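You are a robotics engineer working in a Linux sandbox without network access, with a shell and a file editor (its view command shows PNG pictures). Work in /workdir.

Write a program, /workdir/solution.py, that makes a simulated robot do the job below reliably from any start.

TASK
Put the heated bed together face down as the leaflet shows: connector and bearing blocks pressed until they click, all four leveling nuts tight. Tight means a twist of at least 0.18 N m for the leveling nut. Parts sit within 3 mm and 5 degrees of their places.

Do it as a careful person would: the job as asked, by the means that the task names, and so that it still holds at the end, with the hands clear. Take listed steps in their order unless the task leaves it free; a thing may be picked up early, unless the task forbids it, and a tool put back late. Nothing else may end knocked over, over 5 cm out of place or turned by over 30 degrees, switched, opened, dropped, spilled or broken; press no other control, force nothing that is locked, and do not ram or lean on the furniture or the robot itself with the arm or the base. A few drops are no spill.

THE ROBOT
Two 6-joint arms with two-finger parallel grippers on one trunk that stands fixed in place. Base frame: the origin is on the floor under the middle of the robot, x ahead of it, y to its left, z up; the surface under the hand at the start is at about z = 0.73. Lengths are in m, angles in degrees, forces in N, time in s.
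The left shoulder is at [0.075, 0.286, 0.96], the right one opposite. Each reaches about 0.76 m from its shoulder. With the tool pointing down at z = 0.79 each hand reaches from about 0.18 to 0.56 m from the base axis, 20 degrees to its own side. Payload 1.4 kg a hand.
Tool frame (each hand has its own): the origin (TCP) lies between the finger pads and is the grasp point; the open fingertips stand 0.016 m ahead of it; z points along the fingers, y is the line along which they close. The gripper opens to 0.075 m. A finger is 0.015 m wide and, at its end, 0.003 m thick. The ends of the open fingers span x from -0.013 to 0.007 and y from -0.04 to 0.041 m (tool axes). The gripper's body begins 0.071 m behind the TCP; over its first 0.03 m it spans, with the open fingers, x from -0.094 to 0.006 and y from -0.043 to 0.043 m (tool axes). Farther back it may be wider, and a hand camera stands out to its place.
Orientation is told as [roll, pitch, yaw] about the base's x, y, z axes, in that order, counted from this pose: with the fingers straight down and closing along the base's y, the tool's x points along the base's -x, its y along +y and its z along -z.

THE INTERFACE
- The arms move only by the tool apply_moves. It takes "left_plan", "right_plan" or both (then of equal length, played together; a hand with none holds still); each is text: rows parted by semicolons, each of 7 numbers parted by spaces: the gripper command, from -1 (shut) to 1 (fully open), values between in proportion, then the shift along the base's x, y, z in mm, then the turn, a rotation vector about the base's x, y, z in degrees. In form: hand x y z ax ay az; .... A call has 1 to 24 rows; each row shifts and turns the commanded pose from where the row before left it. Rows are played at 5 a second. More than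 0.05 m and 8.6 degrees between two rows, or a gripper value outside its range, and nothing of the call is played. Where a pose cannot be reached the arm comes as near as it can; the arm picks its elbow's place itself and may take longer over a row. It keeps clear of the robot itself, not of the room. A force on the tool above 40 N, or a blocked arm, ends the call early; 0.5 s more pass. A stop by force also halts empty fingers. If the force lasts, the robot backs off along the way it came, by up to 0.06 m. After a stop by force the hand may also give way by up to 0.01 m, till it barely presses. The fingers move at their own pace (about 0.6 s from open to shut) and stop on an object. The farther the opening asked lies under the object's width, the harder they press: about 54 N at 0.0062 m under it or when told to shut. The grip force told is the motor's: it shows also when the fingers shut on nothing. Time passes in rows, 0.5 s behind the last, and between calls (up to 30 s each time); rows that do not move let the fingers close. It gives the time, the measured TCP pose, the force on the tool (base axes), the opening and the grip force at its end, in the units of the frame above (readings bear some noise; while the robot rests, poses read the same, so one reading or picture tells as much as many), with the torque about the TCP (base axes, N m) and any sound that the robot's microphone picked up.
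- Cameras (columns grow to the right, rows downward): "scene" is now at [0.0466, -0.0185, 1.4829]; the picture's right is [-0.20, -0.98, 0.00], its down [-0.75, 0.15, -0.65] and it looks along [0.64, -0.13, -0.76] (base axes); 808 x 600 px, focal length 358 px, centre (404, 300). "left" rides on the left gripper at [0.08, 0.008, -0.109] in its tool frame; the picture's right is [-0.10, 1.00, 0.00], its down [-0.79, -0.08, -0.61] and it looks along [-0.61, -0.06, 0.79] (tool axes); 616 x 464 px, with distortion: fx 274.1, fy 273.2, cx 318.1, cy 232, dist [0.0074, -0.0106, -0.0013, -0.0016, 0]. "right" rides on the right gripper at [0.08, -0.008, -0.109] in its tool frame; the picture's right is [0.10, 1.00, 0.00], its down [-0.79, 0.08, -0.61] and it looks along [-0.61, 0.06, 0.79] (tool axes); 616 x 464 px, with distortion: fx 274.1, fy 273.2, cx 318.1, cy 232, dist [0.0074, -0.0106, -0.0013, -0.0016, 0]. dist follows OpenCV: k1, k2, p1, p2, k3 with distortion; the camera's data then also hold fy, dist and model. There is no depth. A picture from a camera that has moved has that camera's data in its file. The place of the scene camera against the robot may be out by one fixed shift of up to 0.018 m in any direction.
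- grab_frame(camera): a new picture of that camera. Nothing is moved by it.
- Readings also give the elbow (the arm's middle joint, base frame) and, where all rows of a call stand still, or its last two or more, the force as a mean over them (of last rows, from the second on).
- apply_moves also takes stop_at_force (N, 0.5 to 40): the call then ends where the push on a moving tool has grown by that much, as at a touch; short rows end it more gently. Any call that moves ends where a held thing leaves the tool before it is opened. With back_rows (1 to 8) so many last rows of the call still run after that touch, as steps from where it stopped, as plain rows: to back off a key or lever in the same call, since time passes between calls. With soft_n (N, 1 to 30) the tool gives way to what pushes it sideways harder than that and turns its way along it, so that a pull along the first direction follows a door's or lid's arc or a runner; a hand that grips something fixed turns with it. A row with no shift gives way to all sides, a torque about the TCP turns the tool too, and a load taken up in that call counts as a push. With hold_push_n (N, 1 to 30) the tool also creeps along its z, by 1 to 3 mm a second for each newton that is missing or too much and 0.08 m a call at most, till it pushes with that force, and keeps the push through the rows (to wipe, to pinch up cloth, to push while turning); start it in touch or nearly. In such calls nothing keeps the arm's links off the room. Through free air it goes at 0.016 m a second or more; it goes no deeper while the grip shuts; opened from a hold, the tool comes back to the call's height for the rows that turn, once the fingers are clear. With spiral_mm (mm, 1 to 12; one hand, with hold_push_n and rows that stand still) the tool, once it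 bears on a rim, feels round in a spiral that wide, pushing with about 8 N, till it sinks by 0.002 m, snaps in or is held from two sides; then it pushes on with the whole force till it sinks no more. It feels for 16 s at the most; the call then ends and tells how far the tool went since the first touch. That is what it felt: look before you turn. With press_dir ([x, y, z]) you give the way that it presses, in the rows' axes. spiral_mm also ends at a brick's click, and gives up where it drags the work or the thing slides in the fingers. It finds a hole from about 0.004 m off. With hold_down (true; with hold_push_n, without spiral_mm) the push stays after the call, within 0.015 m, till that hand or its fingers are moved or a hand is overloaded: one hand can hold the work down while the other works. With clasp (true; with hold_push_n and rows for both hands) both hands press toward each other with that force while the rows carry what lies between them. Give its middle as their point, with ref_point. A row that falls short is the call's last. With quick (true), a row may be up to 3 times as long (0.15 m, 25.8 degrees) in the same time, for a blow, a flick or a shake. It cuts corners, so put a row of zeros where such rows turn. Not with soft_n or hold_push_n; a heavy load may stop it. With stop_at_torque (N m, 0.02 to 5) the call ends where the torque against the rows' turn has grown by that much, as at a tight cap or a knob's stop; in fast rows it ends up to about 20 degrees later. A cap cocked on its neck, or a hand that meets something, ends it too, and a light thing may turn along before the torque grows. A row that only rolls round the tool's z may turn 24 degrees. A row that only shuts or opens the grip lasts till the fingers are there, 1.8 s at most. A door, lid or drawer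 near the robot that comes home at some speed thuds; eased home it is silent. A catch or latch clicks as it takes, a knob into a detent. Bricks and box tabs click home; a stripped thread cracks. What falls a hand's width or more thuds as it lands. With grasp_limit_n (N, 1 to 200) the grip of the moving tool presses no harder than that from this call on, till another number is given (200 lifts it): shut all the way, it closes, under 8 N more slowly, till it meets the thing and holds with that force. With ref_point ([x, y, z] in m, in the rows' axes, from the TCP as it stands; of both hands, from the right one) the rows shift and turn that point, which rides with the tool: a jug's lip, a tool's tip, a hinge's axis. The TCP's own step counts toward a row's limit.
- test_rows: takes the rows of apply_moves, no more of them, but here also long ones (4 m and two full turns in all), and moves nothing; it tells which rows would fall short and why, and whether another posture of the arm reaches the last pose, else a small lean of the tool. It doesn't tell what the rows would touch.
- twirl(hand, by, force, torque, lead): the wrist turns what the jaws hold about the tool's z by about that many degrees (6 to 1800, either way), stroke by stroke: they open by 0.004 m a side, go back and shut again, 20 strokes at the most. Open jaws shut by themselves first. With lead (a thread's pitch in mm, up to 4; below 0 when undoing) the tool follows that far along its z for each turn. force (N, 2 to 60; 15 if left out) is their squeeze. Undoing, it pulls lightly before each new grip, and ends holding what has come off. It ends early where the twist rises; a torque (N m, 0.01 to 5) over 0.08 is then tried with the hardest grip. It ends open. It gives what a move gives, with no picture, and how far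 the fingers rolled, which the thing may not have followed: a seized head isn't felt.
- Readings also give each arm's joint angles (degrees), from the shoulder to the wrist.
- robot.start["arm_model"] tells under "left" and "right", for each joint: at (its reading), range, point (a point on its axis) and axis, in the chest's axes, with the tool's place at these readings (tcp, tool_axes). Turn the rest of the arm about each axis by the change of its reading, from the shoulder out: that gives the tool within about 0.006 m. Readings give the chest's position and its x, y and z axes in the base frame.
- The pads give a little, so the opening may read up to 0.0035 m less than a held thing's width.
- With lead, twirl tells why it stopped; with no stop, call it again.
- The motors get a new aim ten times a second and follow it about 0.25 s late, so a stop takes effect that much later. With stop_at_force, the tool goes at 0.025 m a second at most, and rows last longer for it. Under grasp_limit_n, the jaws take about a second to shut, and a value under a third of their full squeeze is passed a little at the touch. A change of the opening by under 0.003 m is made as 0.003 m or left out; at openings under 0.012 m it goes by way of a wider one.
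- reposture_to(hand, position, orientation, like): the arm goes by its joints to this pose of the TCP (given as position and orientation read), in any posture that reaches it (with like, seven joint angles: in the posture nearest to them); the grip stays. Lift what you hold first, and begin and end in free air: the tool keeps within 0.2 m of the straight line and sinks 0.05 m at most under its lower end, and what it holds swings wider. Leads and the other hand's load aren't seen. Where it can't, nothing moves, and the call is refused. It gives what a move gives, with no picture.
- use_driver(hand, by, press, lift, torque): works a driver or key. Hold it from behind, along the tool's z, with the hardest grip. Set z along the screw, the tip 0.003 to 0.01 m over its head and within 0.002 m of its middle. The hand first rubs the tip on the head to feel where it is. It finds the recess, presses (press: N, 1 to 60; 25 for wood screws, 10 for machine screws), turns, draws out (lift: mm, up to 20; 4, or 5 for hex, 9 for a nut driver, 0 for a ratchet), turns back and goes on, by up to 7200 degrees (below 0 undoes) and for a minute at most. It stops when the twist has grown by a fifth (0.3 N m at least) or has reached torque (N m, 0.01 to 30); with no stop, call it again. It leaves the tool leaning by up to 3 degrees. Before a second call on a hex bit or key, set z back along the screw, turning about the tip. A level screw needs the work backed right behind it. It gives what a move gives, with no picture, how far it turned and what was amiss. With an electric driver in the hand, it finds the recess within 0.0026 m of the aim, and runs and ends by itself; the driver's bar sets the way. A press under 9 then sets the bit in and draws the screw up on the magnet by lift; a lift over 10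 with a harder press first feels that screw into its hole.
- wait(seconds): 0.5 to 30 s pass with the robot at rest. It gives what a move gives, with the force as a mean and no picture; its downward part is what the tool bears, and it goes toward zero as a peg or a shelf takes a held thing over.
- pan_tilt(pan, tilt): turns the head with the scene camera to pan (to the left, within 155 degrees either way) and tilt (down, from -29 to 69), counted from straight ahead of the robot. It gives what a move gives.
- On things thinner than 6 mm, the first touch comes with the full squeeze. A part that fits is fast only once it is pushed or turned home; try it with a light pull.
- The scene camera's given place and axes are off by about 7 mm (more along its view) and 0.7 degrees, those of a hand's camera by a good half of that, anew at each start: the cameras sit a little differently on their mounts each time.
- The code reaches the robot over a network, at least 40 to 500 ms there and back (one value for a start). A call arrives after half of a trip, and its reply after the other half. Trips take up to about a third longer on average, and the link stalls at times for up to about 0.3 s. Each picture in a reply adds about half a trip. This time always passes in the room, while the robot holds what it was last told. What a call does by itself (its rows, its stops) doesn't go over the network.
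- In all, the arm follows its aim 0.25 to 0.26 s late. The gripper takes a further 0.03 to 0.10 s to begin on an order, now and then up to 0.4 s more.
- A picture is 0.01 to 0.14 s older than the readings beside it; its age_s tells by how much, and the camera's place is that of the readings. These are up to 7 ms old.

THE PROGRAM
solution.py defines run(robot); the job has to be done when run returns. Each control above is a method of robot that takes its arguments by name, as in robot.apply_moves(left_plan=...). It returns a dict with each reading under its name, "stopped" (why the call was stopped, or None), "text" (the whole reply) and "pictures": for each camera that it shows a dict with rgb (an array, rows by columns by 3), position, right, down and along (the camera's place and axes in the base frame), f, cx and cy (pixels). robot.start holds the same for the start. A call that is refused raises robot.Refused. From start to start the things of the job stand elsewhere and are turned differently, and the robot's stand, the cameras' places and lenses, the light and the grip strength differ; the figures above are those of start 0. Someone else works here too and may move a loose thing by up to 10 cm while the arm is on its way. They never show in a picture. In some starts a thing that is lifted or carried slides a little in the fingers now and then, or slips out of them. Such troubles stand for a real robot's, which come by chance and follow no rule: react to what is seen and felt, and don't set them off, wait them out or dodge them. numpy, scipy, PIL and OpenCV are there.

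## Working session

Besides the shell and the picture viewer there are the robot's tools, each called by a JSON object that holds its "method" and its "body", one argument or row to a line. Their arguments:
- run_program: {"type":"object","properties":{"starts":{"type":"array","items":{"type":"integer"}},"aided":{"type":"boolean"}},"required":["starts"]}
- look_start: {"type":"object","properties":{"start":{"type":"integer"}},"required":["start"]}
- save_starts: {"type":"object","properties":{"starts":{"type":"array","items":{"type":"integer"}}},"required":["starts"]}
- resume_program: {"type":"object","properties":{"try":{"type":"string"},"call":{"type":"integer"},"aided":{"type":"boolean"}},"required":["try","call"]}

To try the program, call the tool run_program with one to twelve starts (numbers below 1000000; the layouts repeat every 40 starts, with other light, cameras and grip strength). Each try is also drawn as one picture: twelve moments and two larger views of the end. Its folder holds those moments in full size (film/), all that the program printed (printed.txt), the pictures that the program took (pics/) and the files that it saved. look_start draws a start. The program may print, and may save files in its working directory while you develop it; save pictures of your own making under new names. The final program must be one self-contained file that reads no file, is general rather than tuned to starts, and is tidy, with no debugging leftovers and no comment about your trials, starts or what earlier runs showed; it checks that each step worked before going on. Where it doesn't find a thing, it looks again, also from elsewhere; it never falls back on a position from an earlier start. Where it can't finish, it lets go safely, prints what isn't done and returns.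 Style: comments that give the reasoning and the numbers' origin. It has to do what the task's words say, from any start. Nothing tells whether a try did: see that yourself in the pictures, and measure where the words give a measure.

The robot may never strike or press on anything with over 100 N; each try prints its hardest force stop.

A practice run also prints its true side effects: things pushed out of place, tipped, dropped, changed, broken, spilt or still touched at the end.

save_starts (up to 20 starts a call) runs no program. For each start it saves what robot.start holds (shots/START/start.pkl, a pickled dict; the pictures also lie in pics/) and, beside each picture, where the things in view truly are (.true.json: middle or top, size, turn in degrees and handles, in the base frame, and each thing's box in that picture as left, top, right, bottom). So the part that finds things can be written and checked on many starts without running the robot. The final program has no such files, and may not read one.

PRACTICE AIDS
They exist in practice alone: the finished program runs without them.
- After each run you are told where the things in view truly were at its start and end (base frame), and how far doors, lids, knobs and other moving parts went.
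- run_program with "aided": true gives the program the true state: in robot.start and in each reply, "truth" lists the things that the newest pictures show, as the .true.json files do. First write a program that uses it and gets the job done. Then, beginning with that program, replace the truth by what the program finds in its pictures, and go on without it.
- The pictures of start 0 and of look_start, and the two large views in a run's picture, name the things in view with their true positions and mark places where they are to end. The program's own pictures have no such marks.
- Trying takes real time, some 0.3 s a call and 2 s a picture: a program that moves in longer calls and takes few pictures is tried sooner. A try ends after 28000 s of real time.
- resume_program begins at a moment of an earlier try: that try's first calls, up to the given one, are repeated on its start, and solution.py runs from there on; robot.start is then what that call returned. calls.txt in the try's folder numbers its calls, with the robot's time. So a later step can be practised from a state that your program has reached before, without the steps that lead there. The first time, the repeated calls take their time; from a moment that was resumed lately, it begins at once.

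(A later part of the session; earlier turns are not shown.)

```bash
cd /workdir; ls runs | grep -E 'start(34|74|114|154)$'; for r in $(ls runs | grep -E 'start(34|74|114|154)$'); do echo == $r; tail -n 8 runs/$r/printed.txt | cut -c1-250; done; cat src/65_survey.py
```

```text
037_start74
045_start154
== 037_start74
The heated bed is together.
== 045_start154
Stopped, because no leveling nut is found.
Not done: 1 x leveling nut.


# ---------------------------------------------------------------------------
# Keeping track of the loose parts, which may also be dropped or moved by others.
# ---------------------------------------------------------------------------

FITS = 0.38  # a part's edges match with 0.5 to 1, anything else with under 0.2


def missing(cell, kind):
    return kind.count - sum(part.kind is kind for part in cell.loose + cell.mounted)


def known_parts(cell):
    return cell.loose + [Part(part.kind, cell.plate @ part.pose) for part in cell.mounted]


def examine(cell, kind, point, thorough=False):
    """Looks closely at the point from two sides. If that leaves a doubt, or with thorough shows nothing, also from
    a third. A part of this kind that is there is entered among the loose ones and returned."""
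    arm = cell.nearer_arm(point)
    blockers = [(shape, T) for shape, T in cell.assembly() if norm(T[:3, 3] - point) < shape.radius + 0.06]
    views = [cell.look_at(arm, point)]
    for last in (False, True):
        views.append(cell.look_at(arm, point, views))
        T, score, clear = fit_part(kind, views, cell.board, point, blockers, last)
        part = Part(kind, T)
        P('examine', kind.name, last, score, point * 1e3, part.centre * 1e3, 'tilt', deg(angle_between(T[:3, 2], UP)), truth_gap(cell, part)); shot(views[-1], kind, T, f'ex {score:.2f}')  #D
        if any(p.kind is kind and norm(p.centre - part.centre) < max(10 * MM, 1.3 * kind.spot * (p not in cell.loose))
               for p in known_parts(cell)):  # it is one that is known already
            return None
        if score > FITS and (last or (clear and score > FITS + 0.1)):
            cell.loose.append(part)
            if kind is CARRIAGE and not cell.fixtures:
                cell.fixtures.append((RAILS, T))
            return part
        if score < 0.22 and not thorough:
            break
    return None


def overview(cell, attempt):
    """Three wide pictures of each half of the board and what lies round it; at each attempt from elsewhere."""
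    random, views = np.random.default_rng(attempt), []
    for out, arm in zip((-1, 1), cell.arms.values()):
        for x, y in ((0.08, -0.14), (0.31, -0.13), (0.2, 0.08)):
            point = apply(cell.board, np.r_[(out * x, y) + random.uniform(-0.06, 0.06, 2) * (attempt > 0), 0])
            point[0] = max(point[0], 0.28)
            if viewpoints(arm, point, rad(22), 0.3):
                views.append(cell.look_at(arm, point, distance=0.3))
    for view, part in itertools.product(views, cell.mounted):
        if part.kind is not CARRIAGE:  # being higher than the table, they would show as spots beside their places
            view.cover(apply(cell.plate @ part.pose, part.kind.shape.corners), 2)
    return views


def survey(cell, attempts=2):
    """Brings the list of loose parts up to date. Parts that still show where they were are taken as unmoved."""
    for attempt in range(len(cell.mishaps), len(cell.mishaps) + attempts):
        kinds = [kind for kind in KINDS if sum(part.kind is kind for part in cell.mounted) < kind.count]
        found = spots(overview(cell, attempt), cell.board, kinds) if kinds else {}
        for kind, candidates in found.items():
            places = [point for _, point in candidates]
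            P('spots', kind.name, [(round(float(s), 2), *(p[:2] * 1e3).round().astype(int).tolist()) for s, p in candidates[:kind.count + 2]])  #D
            for part in [part for part in cell.loose if part.kind is kind]:
                if part in cell.doubtful or all(norm((point - part.centre)[:2]) > 15 * MM for point in places):
                    cell.loose.remove(part)
                    places.insert(0, part.centre)
            misses = []
            for point in places:
                taken = [p for p in known_parts(cell) if norm((p.centre - point)[:2]) < (p.kind.spot or 0.02) + 5 * MM]
                if missing(cell, kind) and len(misses) < 4 and not taken:
                    if all(norm(point - other) > 10 * MM for other in misses):
                        if not examine(cell, kind, point, thorough=attempt > 0):
                            misses.append(point)
        cell.doubtful = []
        if not any(missing(cell, kind) for kind in KINDS):
            return
```

```bash
cd /workdir; cat src/70_grasps.py src/75_handling.py
```

```text
# ---------------------------------------------------------------------------
# Choosing how to hold a part. One grip has to suit both where it lies and where
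# it goes; if none does, the part is set down in between, the other way up, turned,
# or where the other arm can take it.
# ---------------------------------------------------------------------------

class Terrain:
    """What stands on the table, as maps with cells of 1 mm: for each height, how far it is to the nearest thing
    that reaches higher. Things count as solid right down, so where the hand has room it can also come and go
    straight from above. things: (shape, pose). bold: the hand keeps only a third of its usual distance."""

    CORNER, CELLS = np.array([0.05, -0.65]), (850, 1300)

    def __init__(self, things, bold=False):
        self.bold = bold
        stand = ARM_STAND, pose(p=(8 * MM, 0, 0))  # the robot keeps its hands further off itself than they need be
        solids = [apply(T, solid) for shape, T in [*things, stand] for solid in shape.solids]
        tops = np.array([max(round(2 * solid[:, 2].max() / MM) * MM / 2, TABLE_Z + MM) for solid in solids])
        self.levels, free = np.r_[TABLE_Z, np.unique(tops)], np.ones(self.CELLS, np.uint8)
        self.maps = np.zeros((len(self.levels) + 1, *self.CELLS), np.uint8)  # in half mm
        self.maps[-1] = 255
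        for i in range(len(self.levels) - 1, 0, -1):
            for solid in itertools.compress(solids, tops == self.levels[i]):
                outline = ((solid[:, :2] - self.CORNER)[:, ::-1] / MM * 16).round().astype(np.int32, order="C")
                cv2.fillConvexPoly(free, cv2.convexHull(outline), 0, shift=4)
            self.maps[i] = cv2.convertScaleAbs(cv2.distanceTransform(free, cv2.DIST_L2, 5), alpha=2)

    def distance(self, points):
        cells = np.clip(((points[..., :2] - self.CORNER) / MM).round(), 0, np.subtract(self.CELLS, 1)).astype(int)
        return self.maps[np.searchsorted(self.levels, points[..., 2]), cells[..., 0], cells[..., 1]] * (MM / 2)

    def room(self, tools, opening):
        """For an array of tool poses, by how much the hand could be off sideways without touching anything."""
        points, beside, below = gripper_points(round(opening / MM))
        beside, below, rooms = beside / (3 if self.bold else 1), below / (3 if self.bold else 1), []
        for T in np.array_split(np.asarray(tools), len(tools) // 1000 + 1):
            rooms.append((self.distance(apply_all(T, points) - below[:, None] * UP) - beside).min(1))
        return np.concatenate(rooms)

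    def best_opening(self, T, width):
        """The opening that leaves the fingers most room inside and outside, and that room."""
        openings = np.minimum(width + np.array([4, 6, 8, 11, 14, 18, 23, 28]) * MM, FULL_OPENING)
        rooms = np.array([self.room([T], opening)[0] for opening in openings])
        best = (rooms + 0.1 * openings).argmax()
        return openings[best], rooms[best]


class Grips:
    """All ways to pinch a kind of part, as arrays by pinch and by the tool's tilt about the closing line.
    tool: the tool's pose on the part. point, width: what is pinched. cost: less is firmer. firm: good for mounting.
    bold: also with the very tips and edges of the pads, which will do to get a part into the open."""

    TILTS = rad(np.arange(0, 360, 6))
    # How far the fingertips go past the point and how far beside it they are, in mm.
    FIRM, SLIGHT = [(2.5, 0), (4.5, 0), (7, 0), (10, 0)], [(1, 0), (1.5, -3.5), (1.5, 3.5), (4, -4), (4, 4)]

    def __init__(self, kind, bold):
        pinches = []
        for turn, width, points in kind.holds:
            skin, _, _ = gripper_points(round(width + 6))
            ways = itertools.product(points.items(), (0, 180) if kind.period else (0,), self.FIRM + self.SLIGHT * bold)
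            for (point, cost), side, (past, aside) in ways:
                axes = [tool_axes(rad(turn + side), tilt) for tilt in self.TILTS]
                tools = np.array([pose(R, (point + R @ (aside, 0, past - 16)) * MM) for R in axes])
                clear = [kind.shape.distance(apply(T, skin)).min() > 2 * MM for T in tools]
                costs = np.where(clear, cost + 4 / past + 0.5 * abs(aside), np.inf)
                pinches.append((tools, np.array(point) * MM, width * MM, costs, (past, aside) in self.FIRM))
        self.tool, self.point, self.width, self.cost, self.firm = map(np.array, zip(*pinches))


grips_for = functools.lru_cache(None)(Grips)


def twins(kind, T):
    """The poses in which the part looks the same as at T. For round parts, those with their y about level."""
    if not kind.period:
        T = T @ pose(rot_z(math.atan2(T[2, 1], T[2, 0])))
    poses = [T @ pose(rot_z(turn)) for turn in np.arange(0, 2 * np.pi - 1e-6, kind.period or rad(15))]
    if kind in (SHORT_SPACER, TALL_SPACER) and T[2, 2] < 0.9:
        poses += [P @ pose(rot_x(np.pi), 2 * kind.shape.centre) for P in poses]
    return [P for P in poses if kind.period or abs(P[2, 1]) < 0.25]


def posture_costs(arm, tools, bold=False):
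    """For an array of tool poses: infinite unless the arm can be there and 35 mm above; else a cost that grows
    near the joints' limits, and as the wrist leaves its stiffest place, which is over the fingertips."""
    q = np.array([arm.joints(tools), arm.joints(shifted(tools, 35 * MM * UP))])
    spare = np.nan_to_num(np.minimum(q - JOINT_LOW, JOINT_HIGH - q), nan=-1).min(0)
    slant = np.arccos(np.clip(-tools[:, 2, :3] @ unit(WRIST_TO_TCP), -1, 1))
    costs = (np.exp(-spare / rad(12)).sum(1) + (slant / rad(30)) ** 2 + (q[0, :, 4] / rad(45)) ** 2
             + (tools[:, 2, 1] / 0.2) ** 2)
    return np.where((spare > -0.6 * RESERVE * bold).all(1), costs, np.inf)


def stance_costs(cell, grips, poses, terrain, gaps=(4, 7, 11), weight=0.4):
    """What it costs to have the hand on the part at these poses, by arm, pose, pinch and tilt.
    gaps: between pad and part, in mm; the best counts. weight: how much the arm's posture matters."""
    poses = np.array(poses)
    costs = np.full((2, len(poses), *grips.cost.shape), np.inf, np.float32)
    for i, (tools, width) in enumerate(zip(grips.tool, grips.width)):
        # Beyond a tilt of 55 degrees the camera is in the table.
        upward = poses[:, 2, :3] @ tools[:, :3, 1:3]
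        steep = (upward[..., 1] < -0.57) & (np.abs(upward[..., 0]) < 0.55)
        tilt, at = np.nonzero(steep & np.isfinite(grips.cost[i, :, None]))
        T = poses[at] @ tools[tilt]
        postures = np.array([posture_costs(arm, T, terrain.bold) * weight for arm in cell.arms.values()])
        alike = np.zeros_like(postures)
        for arm, failed in cell.mishaps[-4:]:
            alike[SIDES.index(arm.side)] += (T[:, :3, :3] * failed[:3, :3]).sum((1, 2)) > 1 + 2 * math.cos(rad(20))
        postures += 0.8 * alike ** 2  # one mishap may be chance; where they repeat, the stance is to blame
        some = np.isfinite(postures).any(0)
        room = np.max([terrain.room(T[some], min(width + 2 * gap * MM, FULL_OPENING)) for gap in gaps], axis=0)
        tight = np.where(room > MM, 3 * np.exp((MM - room) / (1.5 * MM)) + 0.5 * np.exp(-room / (8 * MM)), np.inf)
        costs[:, at[some], i, tilt[some]] = postures[:, some] + tight
    return costs


def free_places(cell, kind, terrain):
    """Level places with room around them, spread over what the arms reach well. They are on the board or on
    the 9 cm of table before its middle, as the table ends or other things lie further off."""
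    local = np.stack(np.meshgrid(np.arange(-0.34, 0.341, 0.01), np.arange(-0.24, 0.141, 0.01), 0), -1).reshape(-1, 3)
    points = apply(cell.board, local)
    points[:, 2] = ground(cell.board, points)
    room = terrain.distance(points + MM * UP) - kind.shape.radius
    usable = (np.abs((np.abs(local[:, :2]) - BOARD_HALF).max(1)) > kind.shape.radius + 8 * MM) & (room > 14 * MM)
    usable &= (local[:, 1] > -BOARD_HALF[1]) | (np.abs(local[:, 0]) < 0.22)
    # The white connector is seen better on the board than on the white table.
    costs = np.where(usable, -2 * np.minimum(room, 0.05) + 0.02 * (kind is CONNECTOR) * (points[:, 2] < BOARD_Z), 9)
    wishes = [(0.33, 0)] + [(x, out * y) for x, y in ((0.36, 0.08), (0.34, 0.2), (0.45, 0.22), (0.42, 0.34))
                            for out in (1, -1)]
    best = {(costs + np.linalg.norm(points[:, :2] - wish, axis=1)).argmin() for wish in wishes}
    return [points[i] for i in sorted(best) if usable[i]]


def stations(cell, kind, terrain):
    """The poses in which a part can be set down; and for each the number of its station, which twins share."""
    poses, numbers = [], []
    for place, rest in itertools.product(free_places(cell, kind, terrain), kind.rests):
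        for turn in headings(kind, rest, rad(30)):
            T = pose(rot_z(turn) @ rest)
            T = shifted(T, place - np.r_[apply(T, kind.shape.centre)[:2], lowest(kind, T)])
            number = len(poses)
            poses += twins(kind, T)
            numbers += [number] * (len(poses) - number)
    return np.array(poses), np.array(numbers)


class Carry:
    """One move of a part. start, goal: its poses. final: the goal is the one asked for, not a station."""

    def __init__(self, arm, grips, pinch, tilt, start, goal, final, cost, bold):
        self.arm, self.start, self.goal, self.final, self.cost, self.bold = arm, start, goal, final, cost, bold
        self.tool, self.point, self.width = grips.tool[pinch, tilt], grips.point[pinch], grips.width[pinch]


# The hand can tilt by 48 degrees one way and 36 the other before it meets the table, not quite enough to stand
# a part up. So a part may be set down leaning by one or two steps of tilt, from which it drops onto its foot.
LEANS = {0: 0.0, 1: 0.6, -1: 0.6, 2: 1.8, -2: 1.8}
REGRIP_COST = 1.5


def next_carry(cell, part, goals=None, reserved=(), bold=False):
    """The first carry on the cheapest way to one of the goal poses, by way of three stations at most. Without
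    goals, the part only has to get off the reserved things. bold: in taking it; that is tried if nothing else does."""
    kind, grips, starts = part.kind, grips_for(part.kind, bold), twins(part.kind, part.pose)
    takes = stance_costs(cell, grips, starts, Terrain(cell.things(), bold))
    terrain = Terrain(cell.things(part) + list(reserved))
    finals = stance_costs(cell, grips, goals, terrain, (2,), 1.0) if goals else np.full_like(takes, np.inf)
    first, direct = takes.min(1) + grips.cost, np.where(grips.firm[:, None], finals.min(1), np.inf)
    onward = direct  # by arm and grip: the cost of all that follows once the part is held that way
    if np.isfinite(first).any() and not (first + direct).min() < (direct + grips.cost).min() + 2 * REGRIP_COST:
        poses, numbers = stations(cell, kind, terrain)
        if len(poses):
            stances = stance_costs(cell, grips, poses, terrain, (8,))
            puts = functools.reduce(np.minimum, (np.roll(stances, -lean, -1) + cost for lean, cost in LEANS.items()))
            puts += REGRIP_COST + 0.5 * (poses[:, 2, 2] < 0.99)[:, None, None]
            for _ in range(3):
                rest = np.full(len(poses), np.inf if goals else 0.0)
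                np.minimum.at(rest, numbers, (stances + (grips.cost + onward)[:, None]).min((0, 2, 3)))
                via = puts + rest[numbers, None, None].astype(np.float32)
                onward = np.minimum(direct, via.min(1))
    a, pinch, tilt = best = np.unravel_index((first + onward).argmin(), first.shape)
    if not np.isfinite((first + onward)[best]):
        if not bold:
            return next_carry(cell, part, goals, reserved, True)
        raise Trouble(f"no grip brings the {kind.name} to its place")
    final = bool(direct[best] <= onward[best])
    if final:
        goal = goals[finals[a, :, pinch, tilt].argmin()]
    else:
        at = via[a, :, pinch, tilt].argmin()
        lean = min(LEANS, key=lambda n: stances[a, at, pinch, (tilt + n) % len(Grips.TILTS)] + LEANS[n])
        goal = poses[at] @ grips.tool[pinch, (tilt + lean) % len(Grips.TILTS)] @ inverse(grips.tool[pinch, tilt])
        goal = shifted(goal, (lowest(kind, poses[at]) - lowest(kind, goal)) * UP)
    start = starts[takes[a, :, pinch, tilt].argmin()]
    return Carry(cell.arms[SIDES[a]], grips, pinch, tilt, start, goal, final, (first + onward)[best] + 5 * bold, bold)


def within_grasp(cell, part, things, bold=False):
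    """Whether a hand could take the part if only these things stood about."""
    grips, terrain = grips_for(part.kind, bold), Terrain(things, bold)
    return np.isfinite(stance_costs(cell, grips, twins(part.kind, part.pose), terrain)).any()


# ---------------------------------------------------------------------------
# Taking and setting down. Squeezes are in N: a light one first, so that a part is
# centred rather than flipped; a firm one, in which parts do not slide; and the
# hardest, for pressing.
# ---------------------------------------------------------------------------

LIGHT, FIRM, HARDEST = 10, 35, 200
TCP, TIPS = np.zeros(3), np.array([0, 0, 16 * MM])
SNAPS = (["snap"], ["click"])  # what is heard last of a part that has gone home


def grips_it(arm, width):
    """The pads give by up to 3.5 mm; a part that sits askew reads a little wider."""
    return -5 * MM < arm.opening - width < 2.5 * MM


def hover_over(arm, terrain, T, opening, least):
    """Brings the open hand over T, at least that high and with 9 mm of room, which a glide's end needs."""
    heights = least + np.arange(0, 50, 4) * MM
    ways = [shifted(T, height * UP) for height in heights if arm.solve(shifted(T, height * UP), -RESERVE) is not None]
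    if not ways:
        raise Trouble(f"the {arm.side} hand does not reach {T[:3, 3].round(2)}")
    travel(arm, arm.reach(ways[np.minimum(terrain.room(ways, opening), 9 * MM).argmax()]), exact=True)


def descend(arm, T, room):
    """Straight down to T. A glide may stray by some mm; with less room than that the way is made in pulses."""
    if room > 9 * MM:
        straight(arm, T, free=True)
    else:
        for height in np.arange(-arm.gap(T, TCP)[2], 3 * MM, -5 * MM):
            arm.aim(shifted(T, height * UP), TCP, (max(0.4 * room, MM), rad(3), rad(3)), (-2 * MM, 2 * MM), 4)
    settle(arm, T)


def settle(arm, T):
    arm.aim(T, TCP, (1.2 * MM, rad(2.5), rad(2.5)), (-1.2 * MM, 0.9 * MM), 5)


def fit_held(sight, expected, point, fresh, swings):
    """The pose of a part that is pinched at that point of its own, and how well it fits. The pads leave it two
    ways to move: to slide between them, and to swing about the closing line. fresh: they have just shut on it.
    swings: from which to search the whole length of the pads."""
    closing, pinch = sight.view.tool[:3, 1], apply(expected, point)
    level = unit(np.cross(closing, UP))
    axes = np.array([level, closing, np.cross(level, closing)]).T  # level between the pads, across them, up
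    doubt = functools.partial(spread, axes=axes, lever=apply(expected, sight.shape.centre) - pinch)
    if fresh:  # it still stands on the table
        starts = [shifted(expected, axes @ (a, b, 0) * MM) for a in np.arange(-3, 3.1, 0.75) for b in range(-2, 3)]
        start = max(starts, key=lambda T: sight.score(T) - 0.015 * norm((T - expected)[:3, 3]) / MM)
        return refine([sight], start, doubt((0.7, 1, 0.02), (0.1, 0.1, 0.4)), reaches=(3, 2, 1.5))
    # What lies behind the part draws its edges this way and that, so only a clear gain counts; for a swing, which
    # a single picture tells least, a larger one.
    fits = [(sight.score(expected) + 0.09, expected, sight.score(expected))]
    starts = [(expected, 0.04, (0.05, 0.3, 0.4))]
    for swing in swings:
        swung = turned(expected, rot(closing * swing), pinch)
        slides = (shifted(swung, axes[:, 2] * slide) for slide in np.arange(-12, 6.1, 0.75) * MM)
        starts.append((max(slides, key=sight.score), 0, (0.1, 0.5, 1)))
    for (start, bonus, shift), turn in itertools.product(starts, (0.1, 2)):
        T, score = refine([sight], start, doubt(shift, (0.2, turn, 0.2)), reaches=(3, 2, 1.5))
        change = difference(T @ pose(p=point), expected @ pose(p=point))
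        slide, swing = norm(change[:3]) / MM, deg(norm(change[3:]))
        fits.append((score + bonus - 0.007 * slide - 0.004 * swing - min(0.04 * swing, 0.1), T, score))
    return max(fits, key=lambda fit: fit[0])[1:]


class Hold:
    """A part in a hand. seen: its pose in the hand camera's axes, which no error of the arm's model touches."""

    def __init__(self, cell, part, carry):
        self.cell, self.part, self.carry, self.arm, self.kind = cell, part, carry, carry.arm, part.kind
        # The squeeze has turned the part square to the pads and centred it, more exactly than a picture tells.
        T = inverse(self.arm.tool()) @ part.pose
        pinch, square = apply(T, carry.point), turn_onto(T[:3, :3] @ carry.tool[:3, 1], np.eye(3)[1])
        self.on_tool = shifted(turned(T, square, pinch), -pinch * (0, 1, 0))
        self.seen = inverse(self.arm.camera()) @ self.pose
        self.view = self.first_score = None
        self.felt = False  # whether a touch has told its distance from the camera
        self.earlier_sounds = len(cell.sounds)

    @property
    def snapped(self):
        """Whether the part has been heard to snap in, and not to pop out again."""
        return self.cell.sounds[self.earlier_sounds:][-1:] in SNAPS

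    @property
    def pose(self):
        return self.arm.tool() @ self.on_tool

    @property
    def point(self):
        return self.on_tool[:3, 3]

    def tool_for(self, T):
        return T @ inverse(self.on_tool)

    def suits(self, tool, terrain):
        """Whether the hand reaches that pose and has room there."""
        return self.arm.solve(tool, -RESERVE) is not None and terrain.room([tool], self.carry.width)[0] > -MM

    def look(self, slid=False, **options):
        """Measures the part in the fingers, and the plate in the same picture. Gives the part's pose.
        slid: it may have slid or swung, being carried or pressed."""
        if not grips_it(self.arm, self.carry.width):
            raise Trouble(f"the {self.kind.name} has slipped out of the fingers")
        fresh, swings = self.view is None, []
        view = self.view = self.cell.look(self.arm, [(self.kind.shape, self.pose)], **options)
        sight, expected = Sight(view, self.kind, self.cell.assembly()), view.pose @ self.seen
        if not fresh:  # chance edges can pass for a swung part, so that is tried only if it fits less well than it did
            kept = sight.score(expected) / self.first_score
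            swings = rad(np.arange(-27, 28, 9)) if kept < 0.5 + 0.25 * slid else [0.0] * slid
        T, score = fit_held(sight, expected, self.carry.point, fresh, swings)
        self.first_score = self.first_score or max(score, FITS)
        shot(view, self.kind, T, f'{score:.2f} {view.on_plate}')  #D
        P('   look', score, view.on_plate, 'S' * options.get('strained', 0), 'moved', sighted(self, difference(T, expected)), len(swings), truth_gap(self.cell, Part(self.kind, T)))  #D
        if score < 0.15:
            raise Trouble(f"the {self.kind.name} does not sit in the fingers as it should")
        self.seen, self.part.pose = inverse(view.pose) @ T, T
        if options.get("strained"):
            self.on_tool = self.on_tool @ inverse(expected) @ T
        else:
            self.on_tool = inverse(self.arm.tool()) @ T
        return T

    def misjudged(self, off, doubt):
        """A picture tells the part's distance from the camera only to some 1.5 mm. Touching something tells more:
        off is how far it was last seen from where it must be, doubt how well that is known in x, y and z (mm).
        Gives the slide along the line of sight that makes up for it."""
        ray, weights = unit(self.part.centre - self.view.eye), np.array(doubt, float) ** -2
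        prior = (0.5 if self.felt else 1.5) ** -2
        return ray * np.clip(-(ray * weights) @ off / ((ray * weights) @ ray + prior), -4 * MM, 4 * MM)

    def correct(self, slide):
        self.part.pose = shifted(self.part.pose, slide)
        self.seen = inverse(self.view.pose) @ self.part.pose
        self.on_tool = shifted(self.on_tool, self.view.tool[:3, :3].T @ slide)
        P('   depth fix', slide * 1e3)  #D

    def loosen(self, place):
        """Opens the fingers a little for a moment, in which the part settles at that place on the plate."""
        self.arm.set_opening(self.carry.width + 3 * MM)
        self.arm.set_opening(0)
        self.view = self.cell.look(self.arm, [(self.kind.shape, self.pose)], strained=True, at_plate=True)
        self.part.pose = self.cell.plate @ place
        self.seen, self.on_tool = (inverse(T) @ self.part.pose for T in (self.view.pose, self.view.tool))
        P('  loosened', self.arm.opening * 1e3, self.view.on_plate, truth_gap(self.cell, self.part))  #D

    def travel(self, tool):
        travel(self.arm, self.arm.reach(tool), apply(self.on_tool, self.kind.shape.corners), exact=True)

    def lift(self, height):
        """Straight up, or down, by that much."""
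        if self.snapped:
            raise Trouble(f"the {self.kind.name} is fast, and would take the bed along")
        return straight(self.arm, shifted(self.arm.tool(), height * UP), 4 * MM)

    def let_go(self):
        """Opens as far as there is room, and leaves straight upwards. The part has to be entered where it is."""
        opening, _ = Terrain(self.cell.things()).best_opening(self.arm.tool(), self.carry.width)
        self.arm.set_opening(opening)
        self.cell.hold = None
        rise(self.arm, 35 * MM)


def measure_again(cell, arm, part, reach):
    """Sets a loose part's place right by a picture from where the hand is. False unless it shows within reach."""
    view, kind = cell.look(arm), part.kind
    doubt = spread((2, 2, 0.02), (0.02, 0.02, 3))  # a single picture tells nothing new of height and lean
    sights = [Sight(view, kind, cell.assembly())]
    starts = [part.pose, *likely_poses(sights, [part.pose[:3, :3]], part.centre, reach, 1)]
    (T, score), other = (refine(sights, start, doubt) for start in starts)
    T, score = other if other[1] > score + 0.05 else (T, score)
    P('  take', kind.name, score, mmdeg(difference(T, part.pose)), view.on_plate, 'open', arm.opening * 1e3, truth_gap(cell, Part(kind, T))); shot(view, kind, T, f'take {score:.2f}')  #D
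    # One that has moved by over 5 mm may also lean another way now, so it has to fit all the better.
    if score < np.clip(0.06 * norm((T - part.pose)[:3, 3]) / MM, 0.3, 0.5):
        return False
    part.pose = T
    return True


def take(cell, part, carry):
    """Picks the part up. It is measured once more from above, as it may have been moved, and from between the
    fingers, where the camera's own place no longer matters."""
    arm, kind, part.pose = cell.use(carry.arm), part.kind, carry.start
    terrain = Terrain(cell.things(), carry.bold)
    opening, room = terrain.best_opening(part.pose @ carry.tool, carry.width)
    arm.set_opening(opening, LIGHT)
    cell.doubtful.append(part)
    tips = hand_points(part.pose @ carry.tool, opening)[:, 2].min()
    hover_over(arm, terrain, part.pose @ carry.tool, opening, highest(kind, part.pose) + 5 * MM - tips)
    if not measure_again(cell, arm, part, 9 * MM):
        raise Trouble(f"the {kind.name} is no longer where it was")
    descend(arm, part.pose @ carry.tool, room)
    measure_again(cell, arm, part, 5 * MM)
    settle(arm, part.pose @ carry.tool)
    arm.set_opening(0)
    arm.set_opening(0, FIRM)
    P('  shut', arm.opening * 1e3, carry.width * 1e3, arm.reading('grip_force'))  #D
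    if not grips_it(arm, carry.width):
        arm.set_opening(opening)
        raise Trouble(f"the fingers did not get hold of the {kind.name}")
    cell.loose.remove(part)
    hold = cell.hold = Hold(cell, part, carry)
    hold.look()
    rise(arm, 25 * MM)
    return hold


def set_down(hold, goal):
    """Sets the part down at that pose, with the hand as it was planned, and makes sure how it came to lie."""
    cell, arm, kind = hold.cell, hold.arm, hold.kind
    planned, terrain = goal @ hold.carry.tool, Terrain(cell.things())
    hold.travel(shifted(planned, 20 * MM * UP))
    with contextlib.suppress(Trouble):  # however it sits, this is the way to put it right
        hold.look(slid=True)
    # If the part has swung in the fingers, the hand makes up for that as far as it has room.
    swing = rotvec(hold.tool_for(goal)[:3, :3] @ planned[:3, :3].T)
    for share in (1, 0.6, 0.3, 0):
        tool = turned(planned, rot(share * swing), goal[:3, 3])
        tool = shifted(tool, (lowest(kind, goal) - lowest(kind, tool @ hold.on_tool)) * UP)
        if hold.suits(tool, terrain):
            break
    straight(arm, shifted(tool, 6 * MM * UP), 5 * MM)
    arm.aim(tool, hold.point, (3 * MM, rad(2), rad(8)), (1.5 * MM, 6 * MM), 4)
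    arm.lower(3 * MM - arm.gap(tool, hold.point)[2], hold.point)
    P('  set', mmdeg(difference(hold.pose, goal)))  #D
    hold.part.pose = hold.pose
    cell.loose.append(hold.part)
    cell.doubtful.append(hold.part)
    hold.let_go()
    cell.loose.remove(hold.part)
    part = examine(cell, kind, hold.part.centre, thorough=True)
    if part is None:
        raise Trouble(f"the {kind.name} is not where it was set down")
    return part
```

```bash
cd /workdir; grep -n -E 'spots leveling|examine leveling|carry.*nut|mishap|Trouble|plan' runs/037_start74/printed.txt | cut -c1-260 | head -60; cat src/90_job.py
```

```text
# ---------------------------------------------------------------------------
# The job, in the leaflet's order.
# ---------------------------------------------------------------------------

class Step:
    """One part and its seat on the plate (mm). lowest: how far below or above that the hand has to have room."""

    def __init__(self, kind, place, fit, lowest=0):
        self.kind, self.seat, self.fit, self.lowest = kind, pose(p=np.array(place) * MM), fit, lowest * MM

    def part(self, cell):
        there = (part for part in cell.mounted if norm((part.pose - self.seat)[:3, 3]) < MM)
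        return next((part for part in there if part.kind is self.kind), None)

    def done(self, cell):
        return self.part(cell) is not None and self.part(cell).tight


STEPS = [Step(RELIEF, (*STUDS[0], 0), fit_relief),
         Step(CONNECTOR, (*SOCKET, 0), fit_connector, -2),
         Step(SHORT_SPACER, (*STUDS[0], 5), fit_spacer),
         *(Step(TALL_SPACER, (*stud, 0), fit_spacer) for stud in STUDS[1:]),
         Step(CARRIAGE, (0, 0, 18), fit_carriage),
         *(Step(BLOCK, (x, 0, 22), fit_block, -2) for x in (-22, 22)),
         *(Step(NUT, (*stud, 22), fit_nut, 3) for stud in STUDS)]
SNAPPING, UNDER_CARRIAGE = (CONNECTOR, BLOCK), (RELIEF, SHORT_SPACER, TALL_SPACER)


def choose_carry(cell, step):
    """Of the loose parts of this kind the nearest that can go straight to the seat, else the cheapest.
    If other parts keep the hands from all of them, one of those is put aside."""
    seat, options = cell.plate @ step.seat, []
    goals = twins(step.kind, shifted(seat, step.lowest * UP))
    parts = sorted((p for p in cell.loose if p.kind is step.kind), key=lambda p: norm(p.centre - seat[:3, 3]))
    for part in parts:
        with contextlib.suppress(Trouble):
            options.append((part, next_carry(cell, part, goals)))
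            if options[-1][1].final and not options[-1][1].bold:
                return options[-1]
    if options:
        return min(options, key=lambda option: option[1].cost)
    for part in parts:
        others = sorted((p for p in cell.loose if p is not part), key=lambda p: norm(p.centre - part.centre))
        things = cell.furniture() + cell.assembly()
        for other in others[::-1] if within_grasp(cell, part, things, True) else ():
            if within_grasp(cell, part, things + [(other.kind.shape, other.pose)], True):
                things.append((other.kind.shape, other.pose))
                continue
            with contextlib.suppress(Trouble):
                return other, next_carry(cell, other, reserved=[(PLATE, pose(p=p.centre)) for p in (part, other)])
    raise Trouble(f"no grip brings the {step.kind.name} to its place" if parts else f"no {step.kind.name} is found")


def hemmed_in(cell, plate):
    """The loose parts that no hand could take any more when their turn comes, with the plate at this pose."""
    def built_before(kind):
        last = max(i for i, step in enumerate(STEPS) if step.kind is kind)
        return [(PLATE, plate)] + [(step.kind.shape, plate @ step.seat) for step in STEPS[:last]]

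    return [part for part in cell.loose if not within_grasp(cell, part, cell.furniture() + built_before(part.kind))
            and within_grasp(cell, part, cell.furniture(), True)]


def make_room(cell):
    """Brings the bare plate near, having put aside the parts that it would run into or shut off."""
    stuck = []
    for _ in range(14):
        goal = better_place(cell, stuck)
        way = [cell.plate] if goal is None else swept(cell, goal)
        parts = ([] if goal is None else in_the_way(cell, goal)) + hemmed_in(cell, way[-1])
        parts = [part for part in dict.fromkeys(parts) if part not in stuck and part.kind is not CARRIAGE]
        reserved = [(PLATE, T) for T in way] + [(step.kind.shape, way[-1] @ step.seat) for step in STEPS]
        if parts:
            try:
                carry = next_carry(cell, parts[0], reserved=reserved)
            except Trouble:
                stuck.append(parts[0])
                continue
            P('===== aside', parts[0].kind.name, carry.cost, carry.arm.side, parts[0].centre * 1e3, carry.goal[:3, 3] * 1e3)  #D
            set_down(take(cell, parts[0], carry), carry.goal)
        elif goal is None:
            return
        else:
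            drag_plate(cell, goal)


def check_underneath(cell, views):
    """The relief and the spacers sit loose, so that they may have been taken off again meanwhile."""
    gone = [part for part in cell.mounted if part.kind in UNDER_CARRIAGE and has_gone(cell, part, views)]
    cell.mounted = [part for part in cell.mounted if part not in gone]
    if gone:
        raise Trouble(f"the {gone[0].kind.name} has left its place")


def uncover(cell):
    """Takes the carriage back to its rails if it is on, as a part below it has to be put on anew."""
    for part in [part for part in cell.mounted if part.kind is CARRIAGE]:
        cell.mounted.remove(part)
        cell.loose.append(Part(CARRIAGE, cell.plate @ part.pose))
    for part in [part for part in cell.loose if part.kind is CARRIAGE and norm(part.centre - cell.plate[:3, 3]) < 0.05]:
        carry = next_carry(cell, part, twins(CARRIAGE, cell.fixtures[0][1]))
        set_down(take(cell, part, carry), carry.goal)


def mount(cell, step):
    if step.kind in UNDER_CARRIAGE:
        uncover(cell)
    if step.kind is CARRIAGE:
        check_underneath(cell, [])
    for _ in range(6):
        part, carry = choose_carry(cell, step)
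        P('=====', carry.arm.reply['time'], part.kind.name, 'final' * carry.final, 'cost', carry.cost, carry.arm.side, 'from', part.centre * 1e3, deg(angle_between(part.pose[:3, 2], UP)), 'to', carry.goal[:3, 3] * 1e3, deg(angle_between(carry.goal[:3, 2], UP)), 'tilts', *[deg(angle_between((T @ carry.tool)[:3, 2], -UP)) for T in (carry.start, carry.goal)], carry.tool[:3, 3] * 1e3, carry.width * 1e3, deg(carry.arm.joints(carry.goal @ carry.tool)).round())  #D
        planned_on = cell.plate
        hold = take(cell, part, carry)
        if carry.final:
            cell.begun.add(STEPS.index(step))
            seat = shifted(inverse(planned_on) @ carry.goal, -step.lowest * UP)
            return put_on(hold, seat, step.fit)
        set_down(hold, carry.goal)
    raise Trouble(f"the {step.kind.name} cannot be got into a grip that suits its place")


def make_fast(cell, step, part):
    """Sees to a connector or block that has not been heard to snap in, or may have popped out again. One that was
    in all along is silent, so the count of all snaps and pops has to tell. One that sits wrongly is put on anew."""
    height = press_home(cell, part)
    snapped = len(cell.sounds) - 2 * cell.sounds.count("pop")
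    if abs(height) < 4 * MM and snapped > sum(other.tight for other in cell.mounted if other.kind in SNAPPING):
        part.raised, part.tight = 0.0, True
        return
    cell.mounted.remove(part)
    if height < -4 * MM:
        cell.begun.discard(STEPS.index(step))  # or the empty place might once more be taken for the part
        raise Trouble(f"the {part.kind.name} is not in its place")
    cell.loose.append(Part(part.kind, shifted(cell.plate @ part.pose, height * UP)))
    if not mount(cell, step).tight:
        raise Trouble(f"the {part.kind.name} does not click")


def do(cell, step):
    part = step.part(cell) or mount(cell, step)
    if part.kind is NUT:
        screw_down(cell, part)
    elif part.kind in SNAPPING:
        if not part.tight:
            make_fast(cell, step, part)
    else:
        views = [cell.look(cell.working, at_plate=True)]
        if part.kind is CARRIAGE:
            check_underneath(cell, views)
        if not in_place(cell, part, views):
            raise Trouble(f"the {part.kind.name} did not stay in its place")
        part.tight = True


def free_hand(cell):
    """Gets the working hand clear. What it holds goes back to where it was taken from."""
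    arm, hold = cell.working, cell.hold
    if arm is None:
        return
    if hold and grips_it(arm, hold.carry.width):
        rise(arm, 40 * MM)
        set_down(hold, hold.carry.start)
    cell.hold = None
    if arm.grip < -0.9:
        arm.set_opening(arm.opening + 12 * MM)
    rise(arm, 40 * MM)


def take_stock(cell):
    """After a mishap nothing is taken for granted: plate, mounted parts and loose parts are all looked at."""
    free_hand(cell)
    cell.check_plate()
    for step in (STEPS[i] for i in sorted(cell.begun)):
        part = step.part(cell)
        if part is None:  # one that is missing may have slipped out of the fingers right into its place
            part = seated(step.kind, step.seat)
            if missing(cell, step.kind) and in_place(cell, part):
                cell.mounted.append(part)
            continue
        fast = part.kind in START_HEIGHTS and part.raised < START_HEIGHTS[part.kind] / 2
        hidden = part.kind in UNDER_CARRIAGE and not any(other.kind is CARRIAGE for other in cell.loose)
        if not fast and not hidden and not in_place(cell, part):
            cell.mounted.remove(part)
    survey(cell)


def assemble(cell):
    """Does whichever step comes first of those not done. A step may fail eight times before the job is given up."""
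    failures, fresh, pops = collections.Counter(), False, 0
    while True:
        if cell.sounds.count("pop") > pops and cell.hold is None:  # the sound does not tell what has come loose
            pops = cell.sounds.count("pop")
            for part in cell.mounted:
                if part.kind in SNAPPING:
                    part.raised, part.tight, fresh = START_HEIGHTS[part.kind], False, False
        step = next((step for step in STEPS if not step.done(cell)), None)
        try:
            if not cell.calibrated:
                cell.calibrate()
                survey(cell)
            elif not fresh:
                take_stock(cell)
            fresh = True
            for part in [part for part in cell.loose if too_far(cell, part)]:
                rake(cell, part)
            if not cell.mounted:
                make_room(cell)
            step = next((step for step in STEPS if not step.done(cell)), None)
            if step is None:
                return
            checkpoint(cell, f'{STEPS.index(step):02d}')  #D
            do(cell, step)
        except (Trouble, cell.robot.Refused) as trouble:
            P('TROUBLE', trouble, cell.working and cell.working.reply['time'], where(trouble))  #D
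            failures[step] += 1
            if failures[step] > 8:
                raise Trouble(str(trouble)) from trouble
            if cell.working:
                cell.mishaps.append((cell.working, cell.working.tool()))
            fresh = False


def run(robot):
    cell = Cell(robot)
    try:
        assemble(cell)
    except Trouble as trouble:
        print(f"Stopped, because {trouble}.")
        with contextlib.suppress(Trouble, robot.Refused):
            free_hand(cell)
    for arm in cell.arms.values():
        with contextlib.suppress(Trouble, robot.Refused):
            park(arm)
    left = collections.Counter(step.kind.name for step in STEPS if not step.done(cell))
    undone = ", ".join(f"{n} x {name}" for name, n in left.items())
    print(f"Not done: {undone}." if left else "The heated bed is together.")
```

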